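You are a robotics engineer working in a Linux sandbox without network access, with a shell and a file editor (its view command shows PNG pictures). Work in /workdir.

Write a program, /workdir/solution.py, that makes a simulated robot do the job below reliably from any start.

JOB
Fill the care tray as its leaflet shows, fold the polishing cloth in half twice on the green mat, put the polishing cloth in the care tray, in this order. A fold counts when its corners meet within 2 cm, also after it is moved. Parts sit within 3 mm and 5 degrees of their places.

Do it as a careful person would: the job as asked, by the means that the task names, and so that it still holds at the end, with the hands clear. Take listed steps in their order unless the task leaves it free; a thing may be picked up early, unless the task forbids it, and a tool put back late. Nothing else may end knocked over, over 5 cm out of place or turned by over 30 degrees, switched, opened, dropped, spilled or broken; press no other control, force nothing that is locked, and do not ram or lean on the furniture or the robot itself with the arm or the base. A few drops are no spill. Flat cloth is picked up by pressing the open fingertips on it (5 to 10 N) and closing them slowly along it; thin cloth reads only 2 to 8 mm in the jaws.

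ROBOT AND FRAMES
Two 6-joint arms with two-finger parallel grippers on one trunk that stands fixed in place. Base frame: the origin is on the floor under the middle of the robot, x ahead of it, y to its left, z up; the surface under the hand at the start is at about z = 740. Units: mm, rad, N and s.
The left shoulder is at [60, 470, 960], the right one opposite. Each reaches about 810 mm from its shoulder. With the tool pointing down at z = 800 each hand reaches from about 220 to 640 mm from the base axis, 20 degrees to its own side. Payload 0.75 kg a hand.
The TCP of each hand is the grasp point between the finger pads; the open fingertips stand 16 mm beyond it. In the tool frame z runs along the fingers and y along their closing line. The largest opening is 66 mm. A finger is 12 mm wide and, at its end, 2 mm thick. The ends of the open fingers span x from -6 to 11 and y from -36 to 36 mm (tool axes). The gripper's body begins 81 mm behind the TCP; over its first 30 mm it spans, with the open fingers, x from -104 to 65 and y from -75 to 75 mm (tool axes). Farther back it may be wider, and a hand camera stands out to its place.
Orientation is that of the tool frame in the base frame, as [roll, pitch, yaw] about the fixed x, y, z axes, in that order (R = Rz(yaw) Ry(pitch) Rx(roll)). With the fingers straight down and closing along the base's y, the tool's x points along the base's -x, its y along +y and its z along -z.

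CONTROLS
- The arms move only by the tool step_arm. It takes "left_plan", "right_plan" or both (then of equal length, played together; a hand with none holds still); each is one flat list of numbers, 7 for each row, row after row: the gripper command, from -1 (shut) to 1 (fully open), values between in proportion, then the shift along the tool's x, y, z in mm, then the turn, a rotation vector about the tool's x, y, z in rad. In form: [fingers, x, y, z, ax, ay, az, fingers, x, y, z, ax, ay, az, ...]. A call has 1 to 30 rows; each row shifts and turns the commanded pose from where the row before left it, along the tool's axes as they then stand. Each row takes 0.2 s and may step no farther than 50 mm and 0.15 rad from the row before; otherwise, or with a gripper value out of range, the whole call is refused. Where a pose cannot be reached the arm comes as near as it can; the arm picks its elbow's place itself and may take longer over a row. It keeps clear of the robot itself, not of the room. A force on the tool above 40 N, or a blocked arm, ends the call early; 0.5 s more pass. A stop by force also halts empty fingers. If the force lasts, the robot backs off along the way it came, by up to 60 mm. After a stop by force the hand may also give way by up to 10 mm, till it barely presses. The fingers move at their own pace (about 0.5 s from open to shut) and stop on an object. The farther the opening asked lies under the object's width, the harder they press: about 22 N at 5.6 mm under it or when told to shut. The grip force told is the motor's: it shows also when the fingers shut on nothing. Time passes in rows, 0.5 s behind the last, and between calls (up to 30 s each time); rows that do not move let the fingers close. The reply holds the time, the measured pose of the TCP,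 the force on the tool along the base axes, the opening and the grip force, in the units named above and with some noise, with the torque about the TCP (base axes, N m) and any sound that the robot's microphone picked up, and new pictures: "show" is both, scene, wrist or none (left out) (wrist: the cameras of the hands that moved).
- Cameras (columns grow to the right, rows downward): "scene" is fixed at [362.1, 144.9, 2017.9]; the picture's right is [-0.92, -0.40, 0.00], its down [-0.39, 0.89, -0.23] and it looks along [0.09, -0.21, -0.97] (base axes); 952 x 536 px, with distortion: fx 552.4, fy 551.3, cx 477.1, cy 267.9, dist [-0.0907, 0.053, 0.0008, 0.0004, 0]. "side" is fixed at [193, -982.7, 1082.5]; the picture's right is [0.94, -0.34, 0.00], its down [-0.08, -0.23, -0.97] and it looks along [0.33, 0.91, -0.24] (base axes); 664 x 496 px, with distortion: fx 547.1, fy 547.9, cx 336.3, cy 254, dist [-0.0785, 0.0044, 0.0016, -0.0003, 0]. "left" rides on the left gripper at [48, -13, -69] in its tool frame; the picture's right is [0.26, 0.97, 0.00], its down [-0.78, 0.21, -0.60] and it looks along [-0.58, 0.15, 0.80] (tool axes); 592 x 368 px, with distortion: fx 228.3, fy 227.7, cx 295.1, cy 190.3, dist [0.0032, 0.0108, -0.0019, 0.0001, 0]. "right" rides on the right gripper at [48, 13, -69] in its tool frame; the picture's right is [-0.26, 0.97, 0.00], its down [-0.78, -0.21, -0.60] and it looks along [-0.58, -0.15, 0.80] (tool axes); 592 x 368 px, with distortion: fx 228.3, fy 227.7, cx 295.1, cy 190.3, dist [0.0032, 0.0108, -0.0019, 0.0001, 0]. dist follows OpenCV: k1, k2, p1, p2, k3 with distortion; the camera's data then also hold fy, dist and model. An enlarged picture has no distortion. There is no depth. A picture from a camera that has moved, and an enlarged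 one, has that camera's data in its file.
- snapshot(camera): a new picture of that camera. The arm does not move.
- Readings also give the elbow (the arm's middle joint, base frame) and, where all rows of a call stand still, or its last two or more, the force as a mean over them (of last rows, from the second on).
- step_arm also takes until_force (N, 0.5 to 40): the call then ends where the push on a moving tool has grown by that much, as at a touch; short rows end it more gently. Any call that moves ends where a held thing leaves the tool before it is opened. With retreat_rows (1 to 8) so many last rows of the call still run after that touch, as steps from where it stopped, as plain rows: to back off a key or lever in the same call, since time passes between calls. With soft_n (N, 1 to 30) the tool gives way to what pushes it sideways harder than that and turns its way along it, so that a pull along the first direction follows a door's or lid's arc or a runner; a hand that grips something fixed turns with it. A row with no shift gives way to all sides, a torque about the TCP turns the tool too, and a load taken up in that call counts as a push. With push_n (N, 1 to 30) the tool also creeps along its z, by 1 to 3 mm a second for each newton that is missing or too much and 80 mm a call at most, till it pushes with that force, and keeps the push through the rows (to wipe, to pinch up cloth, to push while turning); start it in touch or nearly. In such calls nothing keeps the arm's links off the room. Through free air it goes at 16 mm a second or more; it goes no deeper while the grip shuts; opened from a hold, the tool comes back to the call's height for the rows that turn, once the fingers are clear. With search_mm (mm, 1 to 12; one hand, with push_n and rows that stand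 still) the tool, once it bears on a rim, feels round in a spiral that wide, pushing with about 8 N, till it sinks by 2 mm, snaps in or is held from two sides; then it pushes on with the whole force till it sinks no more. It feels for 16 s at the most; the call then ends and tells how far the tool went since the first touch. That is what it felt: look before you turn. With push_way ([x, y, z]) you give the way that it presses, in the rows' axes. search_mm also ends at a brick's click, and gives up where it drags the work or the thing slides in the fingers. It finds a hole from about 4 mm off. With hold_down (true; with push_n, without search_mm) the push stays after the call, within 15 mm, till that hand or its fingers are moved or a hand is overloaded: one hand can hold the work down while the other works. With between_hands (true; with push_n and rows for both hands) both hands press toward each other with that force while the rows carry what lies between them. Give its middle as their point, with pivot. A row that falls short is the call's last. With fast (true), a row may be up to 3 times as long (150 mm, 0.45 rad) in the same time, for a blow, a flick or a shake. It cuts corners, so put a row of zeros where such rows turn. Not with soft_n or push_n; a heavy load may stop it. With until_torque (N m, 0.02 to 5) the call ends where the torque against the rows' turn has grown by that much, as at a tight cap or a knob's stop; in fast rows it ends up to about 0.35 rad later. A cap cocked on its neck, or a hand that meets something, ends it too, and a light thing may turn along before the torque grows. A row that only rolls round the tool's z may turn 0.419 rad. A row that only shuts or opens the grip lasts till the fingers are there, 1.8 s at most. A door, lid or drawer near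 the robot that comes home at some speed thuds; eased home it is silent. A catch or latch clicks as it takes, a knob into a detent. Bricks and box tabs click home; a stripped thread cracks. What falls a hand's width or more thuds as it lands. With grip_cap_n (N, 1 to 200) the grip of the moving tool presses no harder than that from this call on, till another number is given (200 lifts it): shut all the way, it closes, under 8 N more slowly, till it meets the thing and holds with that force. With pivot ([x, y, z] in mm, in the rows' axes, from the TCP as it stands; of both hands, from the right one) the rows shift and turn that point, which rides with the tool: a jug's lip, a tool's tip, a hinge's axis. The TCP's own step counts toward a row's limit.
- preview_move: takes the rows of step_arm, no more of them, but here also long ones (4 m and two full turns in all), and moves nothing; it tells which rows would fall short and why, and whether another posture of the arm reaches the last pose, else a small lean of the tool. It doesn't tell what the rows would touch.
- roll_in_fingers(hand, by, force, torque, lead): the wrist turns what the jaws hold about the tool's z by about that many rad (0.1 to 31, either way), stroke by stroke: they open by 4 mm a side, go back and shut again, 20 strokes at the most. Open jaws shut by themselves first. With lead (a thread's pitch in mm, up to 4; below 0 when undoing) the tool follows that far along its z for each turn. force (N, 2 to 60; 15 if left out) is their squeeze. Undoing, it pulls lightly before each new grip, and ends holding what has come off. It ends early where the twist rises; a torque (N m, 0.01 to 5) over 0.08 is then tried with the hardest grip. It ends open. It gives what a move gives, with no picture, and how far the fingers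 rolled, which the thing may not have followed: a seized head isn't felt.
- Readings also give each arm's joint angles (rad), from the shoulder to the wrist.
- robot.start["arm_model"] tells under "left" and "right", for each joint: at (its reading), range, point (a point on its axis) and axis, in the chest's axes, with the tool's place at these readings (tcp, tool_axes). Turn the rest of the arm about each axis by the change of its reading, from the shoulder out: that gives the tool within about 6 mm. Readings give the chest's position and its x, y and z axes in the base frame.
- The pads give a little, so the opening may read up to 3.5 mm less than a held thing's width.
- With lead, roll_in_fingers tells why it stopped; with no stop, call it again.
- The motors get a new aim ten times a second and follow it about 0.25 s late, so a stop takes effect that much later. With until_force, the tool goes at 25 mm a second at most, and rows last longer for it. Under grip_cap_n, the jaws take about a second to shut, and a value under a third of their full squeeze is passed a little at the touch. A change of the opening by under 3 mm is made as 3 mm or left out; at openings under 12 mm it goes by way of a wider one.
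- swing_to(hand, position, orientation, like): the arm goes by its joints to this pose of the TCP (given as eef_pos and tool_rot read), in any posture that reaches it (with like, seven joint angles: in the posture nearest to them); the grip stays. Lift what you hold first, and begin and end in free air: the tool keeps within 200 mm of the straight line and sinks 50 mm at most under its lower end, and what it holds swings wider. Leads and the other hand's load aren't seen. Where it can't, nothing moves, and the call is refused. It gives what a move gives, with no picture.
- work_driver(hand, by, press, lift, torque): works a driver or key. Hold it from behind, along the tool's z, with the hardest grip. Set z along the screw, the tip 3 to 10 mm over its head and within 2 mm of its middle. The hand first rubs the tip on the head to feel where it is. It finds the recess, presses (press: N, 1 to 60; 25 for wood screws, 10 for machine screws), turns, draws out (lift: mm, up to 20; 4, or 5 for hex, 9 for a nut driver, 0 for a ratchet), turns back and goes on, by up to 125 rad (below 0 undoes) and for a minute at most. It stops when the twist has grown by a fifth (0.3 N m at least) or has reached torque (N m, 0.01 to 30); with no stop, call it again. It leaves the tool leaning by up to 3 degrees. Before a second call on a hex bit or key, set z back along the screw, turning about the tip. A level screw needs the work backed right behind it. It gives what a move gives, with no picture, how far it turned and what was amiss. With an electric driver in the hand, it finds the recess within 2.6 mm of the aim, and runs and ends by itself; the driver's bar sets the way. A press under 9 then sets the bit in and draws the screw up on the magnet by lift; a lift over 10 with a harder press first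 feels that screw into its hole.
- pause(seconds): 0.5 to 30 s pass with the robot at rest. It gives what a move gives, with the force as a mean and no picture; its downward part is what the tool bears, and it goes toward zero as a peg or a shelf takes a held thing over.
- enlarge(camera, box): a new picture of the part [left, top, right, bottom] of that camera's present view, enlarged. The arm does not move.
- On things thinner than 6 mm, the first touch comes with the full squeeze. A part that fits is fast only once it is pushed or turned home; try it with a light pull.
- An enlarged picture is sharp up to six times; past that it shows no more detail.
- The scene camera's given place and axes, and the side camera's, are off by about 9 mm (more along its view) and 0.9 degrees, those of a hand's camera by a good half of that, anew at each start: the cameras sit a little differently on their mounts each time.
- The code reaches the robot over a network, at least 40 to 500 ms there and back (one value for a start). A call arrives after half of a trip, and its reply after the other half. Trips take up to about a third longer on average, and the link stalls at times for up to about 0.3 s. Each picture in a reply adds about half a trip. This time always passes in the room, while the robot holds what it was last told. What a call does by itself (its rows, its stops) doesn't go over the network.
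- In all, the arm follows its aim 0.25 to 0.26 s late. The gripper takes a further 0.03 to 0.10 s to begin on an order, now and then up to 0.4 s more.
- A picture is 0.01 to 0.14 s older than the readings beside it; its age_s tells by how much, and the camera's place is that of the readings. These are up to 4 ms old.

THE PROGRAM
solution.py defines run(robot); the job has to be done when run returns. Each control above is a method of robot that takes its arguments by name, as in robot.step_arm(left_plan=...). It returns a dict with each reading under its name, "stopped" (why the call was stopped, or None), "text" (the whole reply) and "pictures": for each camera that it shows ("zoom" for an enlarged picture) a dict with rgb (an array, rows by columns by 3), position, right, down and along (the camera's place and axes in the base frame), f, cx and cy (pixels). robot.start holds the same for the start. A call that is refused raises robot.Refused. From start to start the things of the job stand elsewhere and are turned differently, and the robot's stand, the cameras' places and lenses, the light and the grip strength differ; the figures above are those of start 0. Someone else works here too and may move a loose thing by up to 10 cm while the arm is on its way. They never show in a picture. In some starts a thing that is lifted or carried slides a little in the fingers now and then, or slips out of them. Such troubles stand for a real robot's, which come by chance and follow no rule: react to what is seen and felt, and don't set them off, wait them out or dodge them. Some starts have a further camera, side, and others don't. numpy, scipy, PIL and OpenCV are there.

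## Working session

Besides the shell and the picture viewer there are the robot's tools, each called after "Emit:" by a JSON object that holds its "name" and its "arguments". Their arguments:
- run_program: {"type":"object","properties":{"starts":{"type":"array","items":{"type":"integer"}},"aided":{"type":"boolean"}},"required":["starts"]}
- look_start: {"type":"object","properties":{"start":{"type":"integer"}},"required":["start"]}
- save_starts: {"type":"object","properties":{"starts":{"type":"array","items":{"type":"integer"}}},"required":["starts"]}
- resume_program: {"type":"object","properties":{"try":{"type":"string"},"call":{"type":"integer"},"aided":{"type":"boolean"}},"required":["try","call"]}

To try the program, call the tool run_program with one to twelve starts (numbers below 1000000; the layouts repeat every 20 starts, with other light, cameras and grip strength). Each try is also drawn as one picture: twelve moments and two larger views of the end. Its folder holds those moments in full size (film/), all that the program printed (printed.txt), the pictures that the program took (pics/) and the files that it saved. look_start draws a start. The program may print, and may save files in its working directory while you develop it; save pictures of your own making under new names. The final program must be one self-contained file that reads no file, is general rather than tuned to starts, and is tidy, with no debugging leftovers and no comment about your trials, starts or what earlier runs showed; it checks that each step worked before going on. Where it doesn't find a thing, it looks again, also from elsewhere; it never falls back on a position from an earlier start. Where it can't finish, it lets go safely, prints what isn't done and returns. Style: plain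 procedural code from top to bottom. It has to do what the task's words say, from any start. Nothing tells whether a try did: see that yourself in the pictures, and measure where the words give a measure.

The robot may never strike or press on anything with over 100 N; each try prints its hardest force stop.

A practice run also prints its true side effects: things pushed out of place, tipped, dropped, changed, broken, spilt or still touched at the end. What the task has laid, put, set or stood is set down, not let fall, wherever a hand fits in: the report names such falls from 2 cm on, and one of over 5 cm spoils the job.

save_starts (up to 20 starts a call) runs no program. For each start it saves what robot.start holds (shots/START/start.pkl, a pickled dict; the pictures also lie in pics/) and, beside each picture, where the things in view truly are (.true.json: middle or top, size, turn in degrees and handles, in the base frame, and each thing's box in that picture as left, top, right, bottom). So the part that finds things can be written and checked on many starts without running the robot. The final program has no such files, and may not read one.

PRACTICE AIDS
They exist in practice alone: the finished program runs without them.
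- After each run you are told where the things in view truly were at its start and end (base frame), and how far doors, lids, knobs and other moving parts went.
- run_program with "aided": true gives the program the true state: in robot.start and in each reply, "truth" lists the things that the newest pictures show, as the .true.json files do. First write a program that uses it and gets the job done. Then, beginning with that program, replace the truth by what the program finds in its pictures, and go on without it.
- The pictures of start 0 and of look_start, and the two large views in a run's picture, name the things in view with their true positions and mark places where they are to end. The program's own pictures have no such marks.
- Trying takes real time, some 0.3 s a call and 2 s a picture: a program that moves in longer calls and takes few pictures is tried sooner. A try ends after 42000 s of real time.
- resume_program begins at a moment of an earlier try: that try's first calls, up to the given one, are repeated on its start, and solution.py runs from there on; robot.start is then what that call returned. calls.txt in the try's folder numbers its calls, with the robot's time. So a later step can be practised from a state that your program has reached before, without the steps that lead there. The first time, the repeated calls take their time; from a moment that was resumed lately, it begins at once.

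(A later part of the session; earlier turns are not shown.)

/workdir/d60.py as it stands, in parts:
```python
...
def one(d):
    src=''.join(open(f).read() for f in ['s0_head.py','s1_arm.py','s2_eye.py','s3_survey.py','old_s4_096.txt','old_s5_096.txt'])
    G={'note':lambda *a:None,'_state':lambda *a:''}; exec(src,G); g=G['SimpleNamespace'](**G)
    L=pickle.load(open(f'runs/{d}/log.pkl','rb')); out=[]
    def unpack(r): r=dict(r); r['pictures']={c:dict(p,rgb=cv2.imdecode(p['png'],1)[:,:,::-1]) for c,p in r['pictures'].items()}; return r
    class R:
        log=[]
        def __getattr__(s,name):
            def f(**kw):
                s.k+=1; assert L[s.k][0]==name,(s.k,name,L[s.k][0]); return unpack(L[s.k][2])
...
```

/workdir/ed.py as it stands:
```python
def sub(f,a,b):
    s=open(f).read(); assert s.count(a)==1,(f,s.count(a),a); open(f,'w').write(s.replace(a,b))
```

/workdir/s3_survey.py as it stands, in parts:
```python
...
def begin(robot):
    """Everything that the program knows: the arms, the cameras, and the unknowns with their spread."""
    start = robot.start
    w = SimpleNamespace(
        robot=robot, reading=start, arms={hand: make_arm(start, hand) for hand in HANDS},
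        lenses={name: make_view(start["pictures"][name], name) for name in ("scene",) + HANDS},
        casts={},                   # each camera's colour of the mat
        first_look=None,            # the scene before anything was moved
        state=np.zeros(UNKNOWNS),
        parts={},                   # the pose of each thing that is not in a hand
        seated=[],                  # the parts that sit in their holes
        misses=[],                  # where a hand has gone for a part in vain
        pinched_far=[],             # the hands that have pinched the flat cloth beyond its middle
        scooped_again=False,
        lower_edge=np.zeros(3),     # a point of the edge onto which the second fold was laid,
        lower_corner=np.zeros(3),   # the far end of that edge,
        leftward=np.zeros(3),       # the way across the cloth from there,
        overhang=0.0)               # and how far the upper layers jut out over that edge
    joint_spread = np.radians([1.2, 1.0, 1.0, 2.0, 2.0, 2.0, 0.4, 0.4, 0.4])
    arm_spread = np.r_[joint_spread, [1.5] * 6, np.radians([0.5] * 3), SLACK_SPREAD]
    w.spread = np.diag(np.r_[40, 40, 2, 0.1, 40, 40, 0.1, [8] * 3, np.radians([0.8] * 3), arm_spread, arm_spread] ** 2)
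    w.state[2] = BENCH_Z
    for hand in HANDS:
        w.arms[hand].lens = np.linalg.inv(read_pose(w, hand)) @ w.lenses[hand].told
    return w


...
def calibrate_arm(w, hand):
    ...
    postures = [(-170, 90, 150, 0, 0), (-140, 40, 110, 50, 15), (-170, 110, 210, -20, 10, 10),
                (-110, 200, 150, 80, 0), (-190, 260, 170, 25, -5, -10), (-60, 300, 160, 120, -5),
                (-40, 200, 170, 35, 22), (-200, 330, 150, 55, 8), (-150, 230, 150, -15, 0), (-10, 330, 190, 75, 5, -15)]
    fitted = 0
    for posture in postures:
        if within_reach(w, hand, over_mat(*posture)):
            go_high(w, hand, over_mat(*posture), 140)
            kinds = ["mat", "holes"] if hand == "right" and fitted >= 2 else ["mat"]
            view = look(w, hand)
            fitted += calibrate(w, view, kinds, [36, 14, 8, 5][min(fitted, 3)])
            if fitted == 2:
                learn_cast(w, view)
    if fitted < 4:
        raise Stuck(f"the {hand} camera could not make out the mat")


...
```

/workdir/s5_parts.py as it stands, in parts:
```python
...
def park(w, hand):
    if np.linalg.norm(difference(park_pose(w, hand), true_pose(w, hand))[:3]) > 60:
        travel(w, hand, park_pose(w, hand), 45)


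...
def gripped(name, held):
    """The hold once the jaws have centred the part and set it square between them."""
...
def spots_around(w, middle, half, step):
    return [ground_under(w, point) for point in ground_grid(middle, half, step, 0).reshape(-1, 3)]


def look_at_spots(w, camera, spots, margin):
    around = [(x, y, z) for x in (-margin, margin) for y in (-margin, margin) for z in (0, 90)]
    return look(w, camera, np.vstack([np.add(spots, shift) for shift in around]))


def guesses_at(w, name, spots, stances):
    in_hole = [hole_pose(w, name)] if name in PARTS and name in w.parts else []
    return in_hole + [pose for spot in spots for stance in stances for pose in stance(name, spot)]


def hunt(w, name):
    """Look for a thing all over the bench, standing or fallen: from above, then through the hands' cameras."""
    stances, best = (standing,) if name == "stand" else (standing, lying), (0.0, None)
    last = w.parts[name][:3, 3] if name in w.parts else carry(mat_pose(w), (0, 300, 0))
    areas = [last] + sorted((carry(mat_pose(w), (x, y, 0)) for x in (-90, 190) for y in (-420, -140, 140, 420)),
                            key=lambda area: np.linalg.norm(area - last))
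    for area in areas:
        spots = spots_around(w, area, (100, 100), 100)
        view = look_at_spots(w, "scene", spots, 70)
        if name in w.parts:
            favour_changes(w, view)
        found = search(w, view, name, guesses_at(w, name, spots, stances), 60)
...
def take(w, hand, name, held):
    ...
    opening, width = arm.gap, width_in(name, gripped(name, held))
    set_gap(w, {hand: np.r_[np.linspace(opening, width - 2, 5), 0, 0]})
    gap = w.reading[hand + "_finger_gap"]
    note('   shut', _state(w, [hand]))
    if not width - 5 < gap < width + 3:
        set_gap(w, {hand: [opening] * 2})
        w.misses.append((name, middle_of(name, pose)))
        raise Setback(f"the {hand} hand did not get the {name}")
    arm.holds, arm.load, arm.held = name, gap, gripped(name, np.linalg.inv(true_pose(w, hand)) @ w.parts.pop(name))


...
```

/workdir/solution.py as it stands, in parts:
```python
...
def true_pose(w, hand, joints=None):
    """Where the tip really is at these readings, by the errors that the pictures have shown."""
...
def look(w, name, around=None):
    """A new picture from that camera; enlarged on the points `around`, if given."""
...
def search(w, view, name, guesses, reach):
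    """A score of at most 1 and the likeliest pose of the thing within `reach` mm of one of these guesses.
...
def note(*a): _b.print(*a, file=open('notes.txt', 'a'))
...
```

```bash
cd /workdir && python3 - <<'E'
from ed import sub
sub('s5_parts.py','''    """Look for a thing all over the bench, standing or fallen: from above, then through the hands' cameras."""
    stances, best = (standing,) if name == "stand" else (standing, lying), (0.0, None)
''','''    """Look for a thing, standing or fallen: where it was taken, all over the bench, then through the hands' cameras."""
    stances, best = (standing,) if name == "stand" else (standing, lying), (0.0, None)
    if name in w.taken_from:
        view = look_at_spots(w, "scene", [w.taken_from[name][:3, 3]], 80)
        score, pose = search(w, view, name, [w.taken_from[name]], 12)
        note('   hunt at origin', name, round(score, 2))
        if score > 0.62:
            return pose
''')
sub('s5_parts.py','''        view = look(w, hand)
        score, pose = search(w, view, name, guesses_at(w, name, spots_around(w, area, (120, 120), 60), stances), 35)
        note('   hunt', hand, name, area, round(score, 2), None if pose is None else pose[:3, 2:].T.ravel())
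        park(w, hand)
        if score > 0.62:
            return pose
''','''        guesses = guesses_at(w, name, spots_around(w, area, (120, 120), 60), stances)
        found = search(w, look(w, hand), name, guesses, 35)
        best = max(best, found, key=lambda found: found[0])
        note('   hunt', hand, name, area, round(found[0], 2), None if found[1] is None else found[1][:3, 2:].T.ravel())
        park(w, hand)
        if best[0] > 0.62:
            break
''')
sub('s5_parts.py','''    arm.holds, arm.load, arm.held = name, gap, gripped(name, np.linalg.inv(true_pose(w, hand)) @ w.parts.pop(name))
''','''    w.taken_from[name] = w.parts.pop(name)
    arm.holds, arm.load, arm.held = name, gap, gripped(name, np.linalg.inv(true_pose(w, hand)) @ w.taken_from[name])
''')
sub('s3_survey.py','''        seated=[],                  # the parts that sit in their holes
''','''        taken_from={},              # where each part was last taken
        seated=[],                  # the parts that sit in their holes
''')
sub('s7_run.py','tries=8','tries=12')
E
python3 final.py && wc -l solution.py && cat final.py && sed -n 1,159p s0_head.py
```

```text
unused top: []
2167 lines; longest 120
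2166 solution.py
# build the clean program
import glob,re,py_compile,sys
src=''.join(open(f).read() for f in sorted(glob.glob('/workdir/s[0-8]_*.py')))
out=[l for l in src.split('\n') if not (re.match(r'\s*(note\(|_[a-z]\w*(\(| = ))',l) or l.endswith('# DEV'))]
src=re.sub(r'\n{4,}','\n\n\n','\n'.join(out)).rstrip()+'\n'
dst=sys.argv[1] if len(sys.argv)>1 else '/workdir/solution.py'
open(dst,'w').write(src); py_compile.compile(dst,doraise=True)
import ast,builtins
tree=ast.parse(src); top={n.name for n in tree.body if isinstance(n,(ast.FunctionDef,ast.ClassDef))}|{x.id for n in tree.body if isinstance(n,ast.Assign) for t in n.targets for x in ast.walk(t) if isinstance(x,ast.Name)}|{(a.asname or a.name) for n in tree.body if isinstance(n,(ast.Import,ast.ImportFrom)) for a in n.names}
used={x.id for x in ast.walk(tree) if isinstance(x,ast.Name) and isinstance(x.ctx,ast.Load)}
print('unused top:',sorted(top-used-{'run'}))
for f in tree.body:
    if isinstance(f,ast.FunctionDef):
        st={x.id for x in ast.walk(f) if isinstance(x,ast.Name) and isinstance(x.ctx,ast.Store)}|{a.arg for x in ast.walk(f) if isinstance(x,ast.arguments) for a in x.args+x.kwonlyargs+[y for y in (x.vararg,x.kwarg) if y]}|{x.name for x in ast.walk(f) if isinstance(x,(ast.FunctionDef,ast.ExceptHandler)) and x is not f and x.name}
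        ld={x.id for x in ast.walk(f) if isinstance(x,ast.Name) and isinstance(x.ctx,ast.Load)}
        if ld-st-top-set(dir(builtins)): print('UNDEFINED',f.name,ld-st-top-set(dir(builtins)))
        if st-ld-{'_'}: print('unused',f.name,st-ld-{'_'})
print(len(src.split('\n')),'lines; longest',max(map(len,src.split('\n'))))
"""Fill the care tray, fold the polishing cloth twice and lay it in the tray.

Lengths are in mm. A pose is a 4 x 4 matrix in the base frame. A hand's pose is that of its
tip frame: the tool's axes, with the origin midway between the two fingertips.
"""
import re
from types import SimpleNamespace

import cv2
import numpy as np
from scipy import ndimage
from scipy.spatial import cKDTree
from scipy.spatial.transform import Rotation

HANDS = ("left", "right")
SIDE = {"left": 1, "right": -1}
UP = np.array([0.0, 0.0, 1.0])
ANY_TURN = np.radians(np.arange(0, 360, 15))

# The robot.
TIP = np.array([3.8, 0.0, 16.0])            # the tip frame's origin, from the TCP
OPEN = 66.0
TRUNK_FRONT = 190.0                         # a wrist has to stay ahead of this
HAND_BODY = [((-30, 30), (-75, 75), (-97, -108)),               # x, y and z ranges of the fingers' rail,
             ((38, 66), (-32, 32), (-76, -100)),                # the camera
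             ((-110, -30), (-40, 40), (-112, -123))]            # and the motor
FINGER = [(0, -5, 5, 0, 2), (-43, -22, 15, 4.5, 23), (-52, -26, 21, 5, 27),     # sections: z, x range, y range
          (-64, -30, 24, 6, 27), (-97, -25, 15, 8, 27)]
MOVING_JOINTS = [0, 1, 3, 4, 5, 6]
FRICTION = np.radians([0.14, 0.05, 0.42, 0.18, 0.22, 0.18])     # how far a joint trails its aim,
LOAD_FRICTION = np.radians([0.0, 0.48, 0.0, 0.0, 0.0, 0.0])     # how much more for a lever of 300 mm,
DROOP = np.radians([0.0, 0.62, 0.53, 0.4, 0.4, 0.0])            # and its sag for that lever

# The bench. Heights count from the bench top, places in the tray from the tray's middle.
BENCH_Z = 740.0
MAT_HALF, MAT_TOP, CLOTH_TOP = (175.0, 180.0), 2.0, 3.6
TRAY_HALF, TRAY_TOP, TRAY_FLOOR, TRAY_WALL = (165.0, 106.0), 30.0, 4.0, 6.0
INSERT_TOP, INSERT_END, HOLE_DEPTH = 22.0, -48.0, 16.0
BAY_MIDDLE = 56.0
CLEARANCE = 0.7

# The cloth.
CLOTH_SIZE = 288.0
ENDS = {"left": [0, 3], "right": [1, 2]}    # the near and the far corner on each side
PINCH_INSET = 22.0                          # how far inside its side edges the flat cloth is pinched
PINCH_AHEAD = 2.3                           # and how far beyond its middle, as the fingers close toward the robot
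PINCH_OPENINGS = (38.5, 41.0, 46.0)
LAYER = 0.7                                 # the thickness of a layer of cloth under a fingertip
SCOOP_DEPTHS = {2: 35.5, 4: 38.0}           # how far inside their edge so many layers are pinned for a scoop
SCOOP_OPENING = 52.0
TIP_CLEAR = 6.0                             # a fingertip that high over the mat is off the cloth
NEAREST_CREASE = 322.0                      # the first crease lies at least that far ahead of the robot
FIRST_FOLD = [                              # the hands' way over the mat: x, height, tilt in degrees, slack
    (10, 155, 0, 0), (0, 125, 10, 0), (-60, 75, 26, 0), (-110, 30, 32, 0), (-145, 12, 32, 0), (-145, 12, 32, 4),
    (-150, 130, 0, -10)]

# The parts, in the leaflet's order. Round ones are stacks of (colour, from height, to height,
# lower radius, upper radius); the sticks are boxes. "hole" is the place shown on the leaflet,
# "width" what goes into that hole, and "grips" the heights at which the fingertips may hold.
PARTS = {
    "polish tin": dict(hole=(-121, 66), width=50, height=36, grips=(31,), stack=[
        ("green", 0, 26, 25, 25), ("grey", 26, 35, 25.5, 25.5), ("white", 35, 35.1, 25.5, 25.5)]),
    "wax brush": dict(hole=(-136, 4), width=24, height=82, grips=(34, 50), stack=[
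        ("wood", 0, 30, 10.8, 12), ("wood", 30, 44, 12, 11), ("grey", 44, 56, 11, 11),
        ("black", 56, 76, 10, 13.3), ("black", 76, 82, 13.3, 10.5)]),
    "oil bottle": dict(hole=(-73, 20), width=32, height=88.4, grips=(42, 54), stack=[
        ("amber", 0, 3, 14.5, 16), ("amber", 3, 60, 16, 16), ("amber", 60, 72, 16, 9.5),
        ("white", 72, 87.4, 9.7, 9.7), ("white", 87.4, 88.4, 9.7, 8.7)]),
    "beech pen": dict(hole=(-69, -35), width=16, height=96, grips=(48, 74), stack=[
        ("labelled", 0, 62, 8, 8), ("beech", 62, 94.5, 8.5, 8.5), ("beech", 94.5, 96, 8.5, 7.6)]),
    "white pen": dict(hole=(-69, -80), width=16, height=96, grips=(48, 74), stack=[
        ("labelled", 0, 62, 8, 8), ("white", 62, 94.5, 8.5, 8.5), ("white", 94.5, 96, 8.5, 7.6)]),
    "beech stick": dict(hole=(-124, -36), box=(8, 12), width=24, height=60, grips=(40, 51), colour="beech"),
    "white stick": dict(hole=(-124, -80), box=(8, 12), width=24, height=60, grips=(40, 51), colour="white"),
}
STAND = dict(box=(20, 60), height=22, colour="wood")

# Colours as (brightness, red over green, blue over green) in logs, against the mat, and their spread.
COLOURS = {
    "white": ((0.38, 0.24, 0.07), (0.2, 0.05, 0.06)), "beech": ((0.16, 0.56, -0.19), (0.26, 0.085, 0.08)),
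    "amber": ((-0.25, 0.64, -0.25), (0.2, 0.11, 0.18)), "wood": ((0.1, 0.4, -0.17), (0.26, 0.045, 0.06)),
    "black": ((-0.36, 0.32, 0.05), (0.25, 0.05, 0.06)), "green": ((-0.28, -0.11, -0.05), (0.18, 0.1, 0.07)),
}

# Where the unknowns lie in the vector that the pictures refine. The first four are the mat's x, y, z and yaw.
TRAY, SCENE = slice(4, 7), slice(7, 13)
ARM = {"left": slice(13, 37), "right": slice(37, 61)}
UNKNOWNS = 61
SLACK_SPREAD = np.r_[[0.5] * 3, np.radians([0.12] * 3)]


class Stuck(Exception):
    """The job cannot go on."""


class Setback(Exception):
    """A step did not work: lift the hands, look again and repeat it."""


# ---------------------------------------------------------------- geometry

def turn(vector):
    return cv2.Rodrigues(np.asarray(vector, float))[0]


def turn_of(matrix):
    return Rotation.from_matrix(matrix).as_rotvec()


def frame(place, axes=None):
    pose = np.eye(4)
    pose[:3, 3] = place
    if axes is not None:
        pose[:3, :3] = axes
    return pose


def carry(pose, points):
    return np.asarray(points, float) @ pose[:3, :3].T + pose[:3, 3]


def shifted(pose, shift):
    return frame(pose[:3, 3] + shift, pose[:3, :3])


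def nudged(pose, twist):
    return frame(pose[:3, 3] + twist[:3], turn(twist[3:]) @ pose[:3, :3])


def difference(pose, start):
    return np.r_[pose[:3, 3] - start[:3, 3], turn_of(pose[:3, :3] @ start[:3, :3].T)]


def heading(angle):
    return np.array([np.cos(angle), np.sin(angle), 0.0])


def bearing(vector):
    return np.arctan2(vector[1], vector[0])


def wrap(angle, period=2 * np.pi):
    return (angle + period / 2) % period - period / 2


def unit(vectors):
    return vectors / (np.linalg.norm(vectors, axis=-1, keepdims=True) + 1e-12)


def squared_up(matrix):
    u, _, v = np.linalg.svd(matrix)
    return u @ v


def hand_axes(yaw, lean=0.0, side_lean=0.0):
    """Fingers down, the camera looking toward yaw; a lean swings the fingertips that way."""
    return turn(UP * yaw) @ turn([side_lean, 0, 0]) @ turn([0, -lean, 0]) @ np.diag([-1.0, 1.0, -1.0])
```

Emit:
{"name": "run_program", "arguments": {"starts": [800,801]}}

```text
start 800: the program ran to its end; ended at 829 s after 384 calls; force stops 0; side effects: none; picture: runs/137_start800/film.png
truly, at the start (base frame, mm): polish tin middle [408.0, 77.0, 759.0], turned 51.0 degrees; oil bottle middle [417.0, 250.0, 784.0], turned 156.0 degrees; wax brush middle [477.0, 109.0, 781.0], turned 90.0 degrees; beech touch up pen middle [550.0, 120.0, 792.0], turned -90.0 degrees; white touch up pen middle [550.0, 200.0, 792.0], turned -90.0 degrees; beech filler stick middle [453.0, 163.0, 770.0], turned -42.0 degrees; white filler stick middle [630.0, 123.0, 770.0], turned 21.0 degrees; polishing cloth middle [532.0, -113.0, 744.0], its own corners [[380.0, 14.0, 743.0], [397.0, -263.0, 743.0], [683.0, -231.0, 743.0], [668.0, 24.0, 743.0]], 94% lying open; green mat top [520.0, -115.0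, 742.0], turned -90.0 degrees; care tray top [576.0, -420.0, 744.0], turned -90.0 degrees; small drawer box middle [620.0, 480.0, 762.0], turned -90.0 degrees; care tray middle [520.0, -420.0, 755.0], turned -90.0 degrees
truly, at the end (base frame, mm): polish tin middle [399.0, -353.0, 764.0], turned 34.0 degrees; oil bottle middle [447.0, -401.0, 790.0], turned 97.0 degrees; wax brush middle [383.0, -416.0, 787.0], turned 45.0 degrees; beech touch up pen middle [450.0, -455.0, 794.0], turned -125.0 degrees; white touch up pen middle [450.0, -501.0, 794.0], turned -131.0 degrees; beech filler stick middle [395.0, -457.0, 776.0], turned -90.0 degrees; white filler stick middle [395.0, -500.0, 776.0], turned -90.0 degrees; polishing cloth middle [575.0, -428.0, 748.0], its own corners [[638.0, -485.0, 752.0], [643.0, -499.0, 745.0], [642.0, -500.0, 746.0], [640.0, -500.0, 751.0]], 25% lying open; green mat top [520.0, -115.0, 742.0], turned -90.0 degrees; care tray top [576.0, -420.0, 744.0], turned -90.0 degrees; riser side middle [415.0, -730.0, 780.0], turned 90.0 degrees; riser divider middle [485.0, -730.0, 780.0], turned 90.0 degrees; care tray middle [520.0, -420.0, 755.0], turned -90.0 degrees; riser side middle [555.0, -730.0, 780.0], turned 90.0 degrees
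Trying again: the right hand may hold only the upper layer.
The parts and the folded cloth are in the tray.

start 801: the program ran to its end; ended at 955 s after 375 calls; force stops 0; side effects: none; picture: runs/137_start801/film.png
truly, at the start (base frame, mm): polish tin middle [390.0, 226.0, 758.0], turned -56.0 degrees; oil bottle middle [627.0, 172.0, 784.0], turned 140.0 degrees; wax brush middle [643.0, 236.0, 781.0], turned -105.0 degrees; beech touch up pen middle [500.0, 170.0, 792.0], turned -90.0 degrees; white touch up pen middle [500.0, 250.0, 792.0], turned -90.0 degrees; beech filler stick middle [301.0, 187.0, 770.0], turned 121.0 degrees; white filler stick middle [412.0, 150.0, 770.0], turned -106.0 degrees; polishing cloth middle [482.0, -29.0, 744.0], its own corners [[330.0, 98.0, 743.0], [348.0, -179.0, 743.0], [633.0, -147.0, 743.0], [618.0, 108.0, 743.0]], 94% lying open; green mat top [470.0, -65.0, 742.0], turned -90.0 degrees; care tray top [526.0, -370.0, 744.0], turned -90.0 degrees; care tray middle [470.0, -370.0, 755.0], turned -90.0 degrees; small drawer box middle [570.0, 530.0, 762.0], turned -90.0 degrees
truly, at the end (base frame, mm): polish tin middle [347.0, -305.0, 764.0], turned -91.0 degrees; oil bottle middle [599.0, 152.0, 756.0], turned 134.0 degrees; wax brush middle [331.0, -366.0, 787.0], turned 155.0 degrees; beech touch up pen middle [500.0, 170.0, 792.0], turned -90.0 degrees; white touch up pen middle [500.0, 250.0, 792.0], turned -90.0 degrees; beech filler stick middle [301.0, 187.0, 770.0], turned 121.0 degrees; white filler stick middle [412.0, 150.0, 770.0], turned -106.0 degrees; polishing cloth middle [482.0, -29.0, 744.0], its own corners [[330.0, 99.0, 743.0], [348.0, -179.0, 743.0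], [633.0, -147.0, 743.0], [618.0, 108.0, 743.0]], 94% lying open; green mat top [470.0, -65.0, 742.0], turned -90.0 degrees; care tray top [525.0, -370.0, 744.0], turned -90.0 degrees; riser side middle [365.0, -680.0, 780.0], turned 90.0 degrees; riser divider middle [435.0, -680.0, 780.0], turned 90.0 degrees; riser side middle [505.0, -680.0, 780.0], turned 90.0 degrees; care tray middle [469.0, -370.0, 755.0], turned -90.0 degrees; small drawer box middle [570.0, 530.0, 762.0], turned -90.0 degrees
Trying again: the oil bottle slipped out of the left hand.
Trying again: the oil bottle is not where it was.
Trying again: the oil bottle seems to be out of reach.
Trying again: the oil bottle seems to be out of reach.
Trying again: the oil bottle seems to be out of reach.
Trying again: the oil bottle seems to be out of reach.
Trying again: the oil bottle is not where it was.
Trying again: the oil bottle seems to be out of reach.
Trying again: the oil bottle is not where it was.
Trying again: the oil bottle is not where it was.
Trying again: the oil bottle seems to be out of reach.
Trying again: the oil bottle is not where it was.
Stopped: a step failed 12 times. Not done: putting the oil bottle in the tray, putting the beech pen in the tray, putting the white pen in the tray, putting the beech stick in the tray, putting the white stick in the tray, checking the filled tray, folding the cloth once, evening out that fold, folding it a second time, squaring its corners, putting it in the tray.
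```

View /workdir/runs/137_start801/film.png

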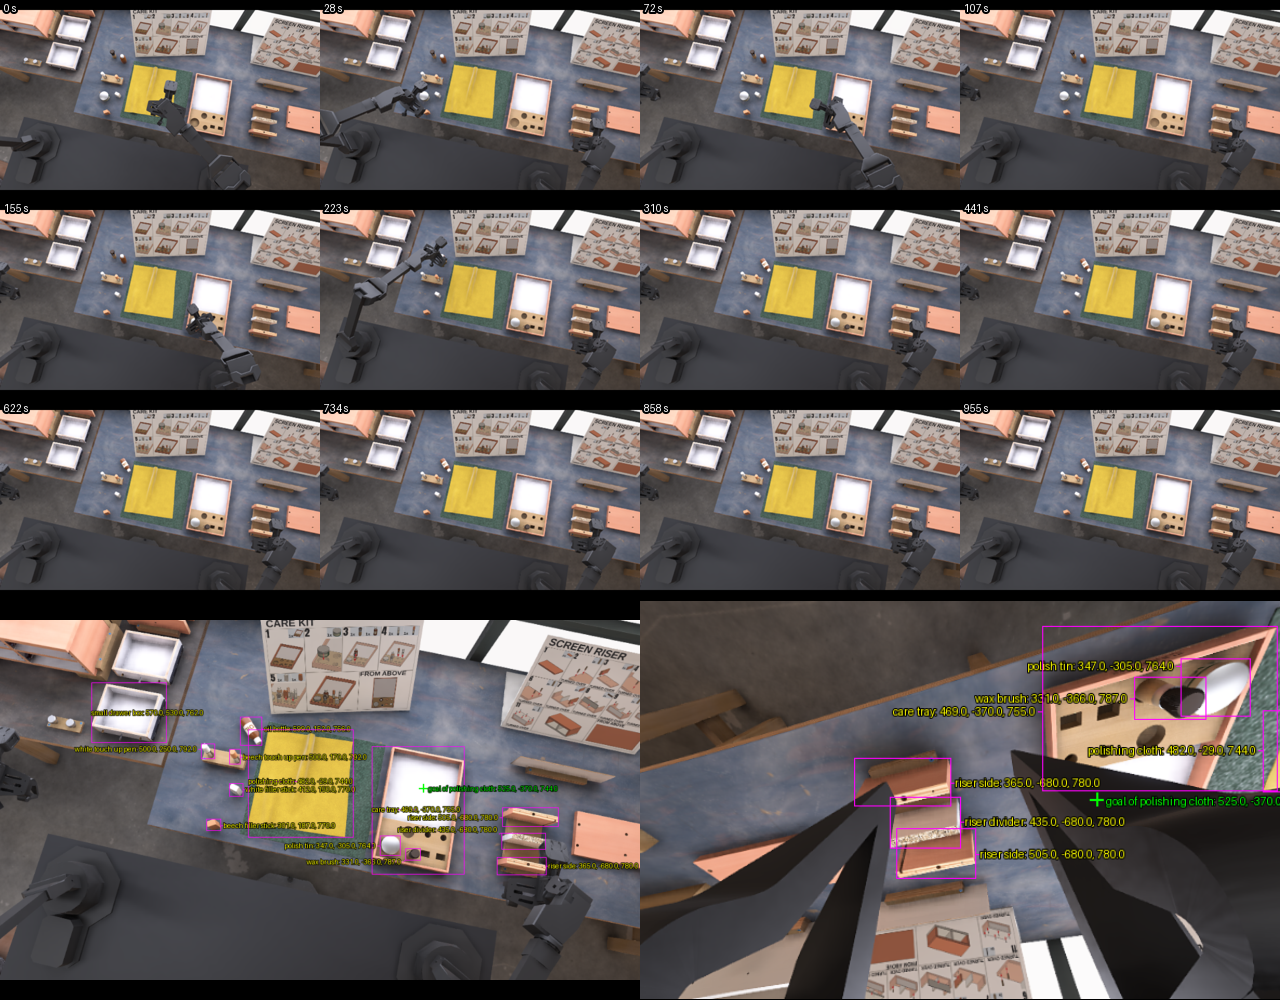

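```bash
cd /workdir && ls runs/137_start801 && ls runs/137_start801/pics | wc -l && sed -n 1,130p runs/137_start801/calls.txt | cut -c1-170 | tail -75
```

```text
calls.txt
film
film.png
pics
printed.txt
solution.py
424
56 110.5 s enlarge
57 112.0 s step_arm
58 113.7 s step_arm
59 116.2 s step_arm
60 119.9 s step_arm
61 120.0 s enlarge
62 121.8 s step_arm
63 123.8 s step_arm
64 125.0 s step_arm
65 127.0 s step_arm
66 128.5 s step_arm
67 132.6 s step_arm
68 136.9 s step_arm
69 137.1 s enlarge
70 139.2 s step_arm
71 140.8 s step_arm
72 143.1 s step_arm
73 146.6 s step_arm
74 146.7 s enlarge
75 148.7 s step_arm
76 152.1 s step_arm
77 152.2 s enlarge
78 154.5 s step_arm
79 156.2 s step_arm
80 156.3 s enlarge
81 159.3 s step_arm
82 159.4 s enlarge
83 159.6 s enlarge
84 160.1 s enlarge
85 164.8 s step_arm
86 164.9 s enlarge
87 167.1 s step_arm
88 168.9 s step_arm
89 171.2 s step_arm
90 175.8 s step_arm
91 175.9 s enlarge
92 177.6 s step_arm
93 179.9 s step_arm
94 181.7 s step_arm
95 183.8 s step_arm
96 187.8 s step_arm
97 192.2 s step_arm
98 192.3 s enlarge
99 194.5 s step_arm
100 196.2 s step_arm
101 198.6 s step_arm
102 202.7 s step_arm
103 202.9 s enlarge
104 204.8 s step_arm
105 208.1 s step_arm
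106 208.3 s enlarge
107 210.4 s step_arm
108 212.4 s step_arm
109 212.6 s enlarge
110 215.1 s step_arm
111 215.2 s enlarge
112 215.4 s enlarge
113 215.9 s enlarge
114 220.6 s step_arm
115 220.7 s enlarge
116 223.1 s step_arm
117 224.8 s step_arm
118 227.0 s step_arm
119 229.2 s step_arm
120 230.9 s step_arm
121 234.8 s step_arm
122 234.9 s enlarge
123 235.1 s enlarge
124 235.6 s enlarge
125 240.6 s step_arm
126 240.7 s enlarge
127 242.5 s step_arm
128 246.2 s step_arm
129 246.3 s enlarge
130 246.6 s enlarge
```

```bash
cd /workdir && for d in runs/10[3-9]_* runs/1[1-3]*; do n=$(wc -l < $d/calls.txt 2>/dev/null); if [ -f $d/printed.txt ] && grep -q "slipped out" $d/printed.txt; then echo "$d calls=$n :: $(grep 'slipped out' $d/printed.txt | sed 's/Trying again: the //; s/ slipped out of the//' | tr '\n' ' ') :: $(grep -c Trying $d/printed.txt) :: $(tail -1 $d/printed.txt | cut -c1-60)"; fi; done; ls -d runs/1* | sed 's/_.*//' | uniq -c | tr '\n' ' '
```

```text
runs/104_start463 calls=355 :: polish tin right hand.  :: 1 :: cpu 29.0
runs/104_start465 calls=165 :: oil bottle left hand. oil bottle left hand.  :: 4 :: cpu 38.2
runs/105_start460 calls=393 :: oil bottle left hand. white pen left hand.  :: 9 :: cpu 147.8
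runs/105_start465 calls=279 :: oil bottle left hand.  :: 2 :: cpu 31.3
runs/105_start481 calls=368 :: polish tin left hand. polish tin left hand. wax brush right hand. white stick right hand. white stick right hand.  :: 5 :: cpu 54.1
runs/105_start482 calls=362 :: polish tin right hand. polish tin right hand. wax brush right hand. wax brush right hand. beech pen left hand. white pen left hand.  :: 7 :: cpu 46.2
runs/105_start483 calls=351 :: polish tin right hand. beech pen left hand. beech pen right hand.  :: 9 :: cpu 129.7
runs/105_start487 calls=279 :: polish tin left hand.  :: 8 :: cpu 174.9
runs/105_start488 calls=330 :: wax brush right hand. oil bottle right hand. beech pen left hand. white pen left hand. white pen left hand. beech stick left hand.  :: 6 :: cpu 40.8
runs/105_start493 calls=355 :: wax brush left hand. white pen right hand. beech stick left hand. beech stick left hand. white stick left hand.  :: 8 :: cpu 44.2
runs/106_start460 calls=386 :: oil bottle left hand. white pen left hand.  :: 9 :: cpu 324.2
runs/106_start483 calls=378 :: polish tin right hand. beech pen left hand. beech pen right hand. white pen right hand. white pen right hand. beech stick left hand.  :: 8 :: cpu 73.1
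runs/106_start487 calls=152 :: polish tin left hand.  :: 3 :: cpu 188.3
runs/106_start493 calls=459 :: wax brush left hand. white pen right hand. beech stick left hand. white stick right hand. white stick right hand.  :: 12 :: cpu 306.5
runs/108_start501 calls=401 :: polish tin left hand.  :: 3 :: cpu 177.1
runs/108_start503 calls=380 :: white stick left hand.  :: 2 :: cpu 54.4
runs/116_start518 calls=378 :: oil bottle right hand.  :: 1 :: cpu 57.7
runs/121_start550 calls=381 :: white stick left hand.  :: 1 :: cpu 57.0
runs/126_start606 calls=385 :: polish tin left hand.  :: 1 :: The parts and the folded cloth are in the tray.
runs/128_start625 calls=539 :: oil bottle left hand.  :: 5 :: cpu 66.1
runs/132_start673 calls=535 :: polish tin left hand.  :: 7 :: cpu 54.9
runs/132_start685 calls=384 :: polish tin left hand.  :: 1 :: cpu 51.3
runs/133_start725 calls=371 :: polish tin right hand. oil bottle left hand.  :: 2 :: The parts and the folded cloth are in the tray.
runs/133_start730 calls=436 :: polish tin right hand.  :: 3 :: The parts and the folded cloth are in the tray.
runs/136_start781 calls=255 :: polish tin left hand. polish tin left hand.  :: 8 :: cpu 235.9
runs/136_start784 calls=268 :: oil bottle left hand.  :: 5 :: cpu 247.5
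runs/137_start801 calls=375 :: oil bottle left hand.  :: 12 :: Stopped: a step failed 12 times. Not done: putting the oil b
      1 runs/100       1 runs/101       1 runs/102       3 runs/103      12 runs/104       8 runs/105       4 runs/106      12 runs/107       5 runs/108      10 runs/109       1 runs/110       1 runs/111       1 runs/112       1 runs/113       1 runs/114       1 runs/115      12 runs/116       1 runs/117       1 runs/118       1 runs/119       1 runs/120      12 runs/121      12 runs/122       1 runs/123       1 runs/124       1 runs/125      12 runs/126       2 runs/127       3 runs/128       4 runs/129       4 runs/130       4 runs/131       8 runs/132      12 runs/133       8 runs/134      12 runs/135      12 runs/136       2 runs/137 
```

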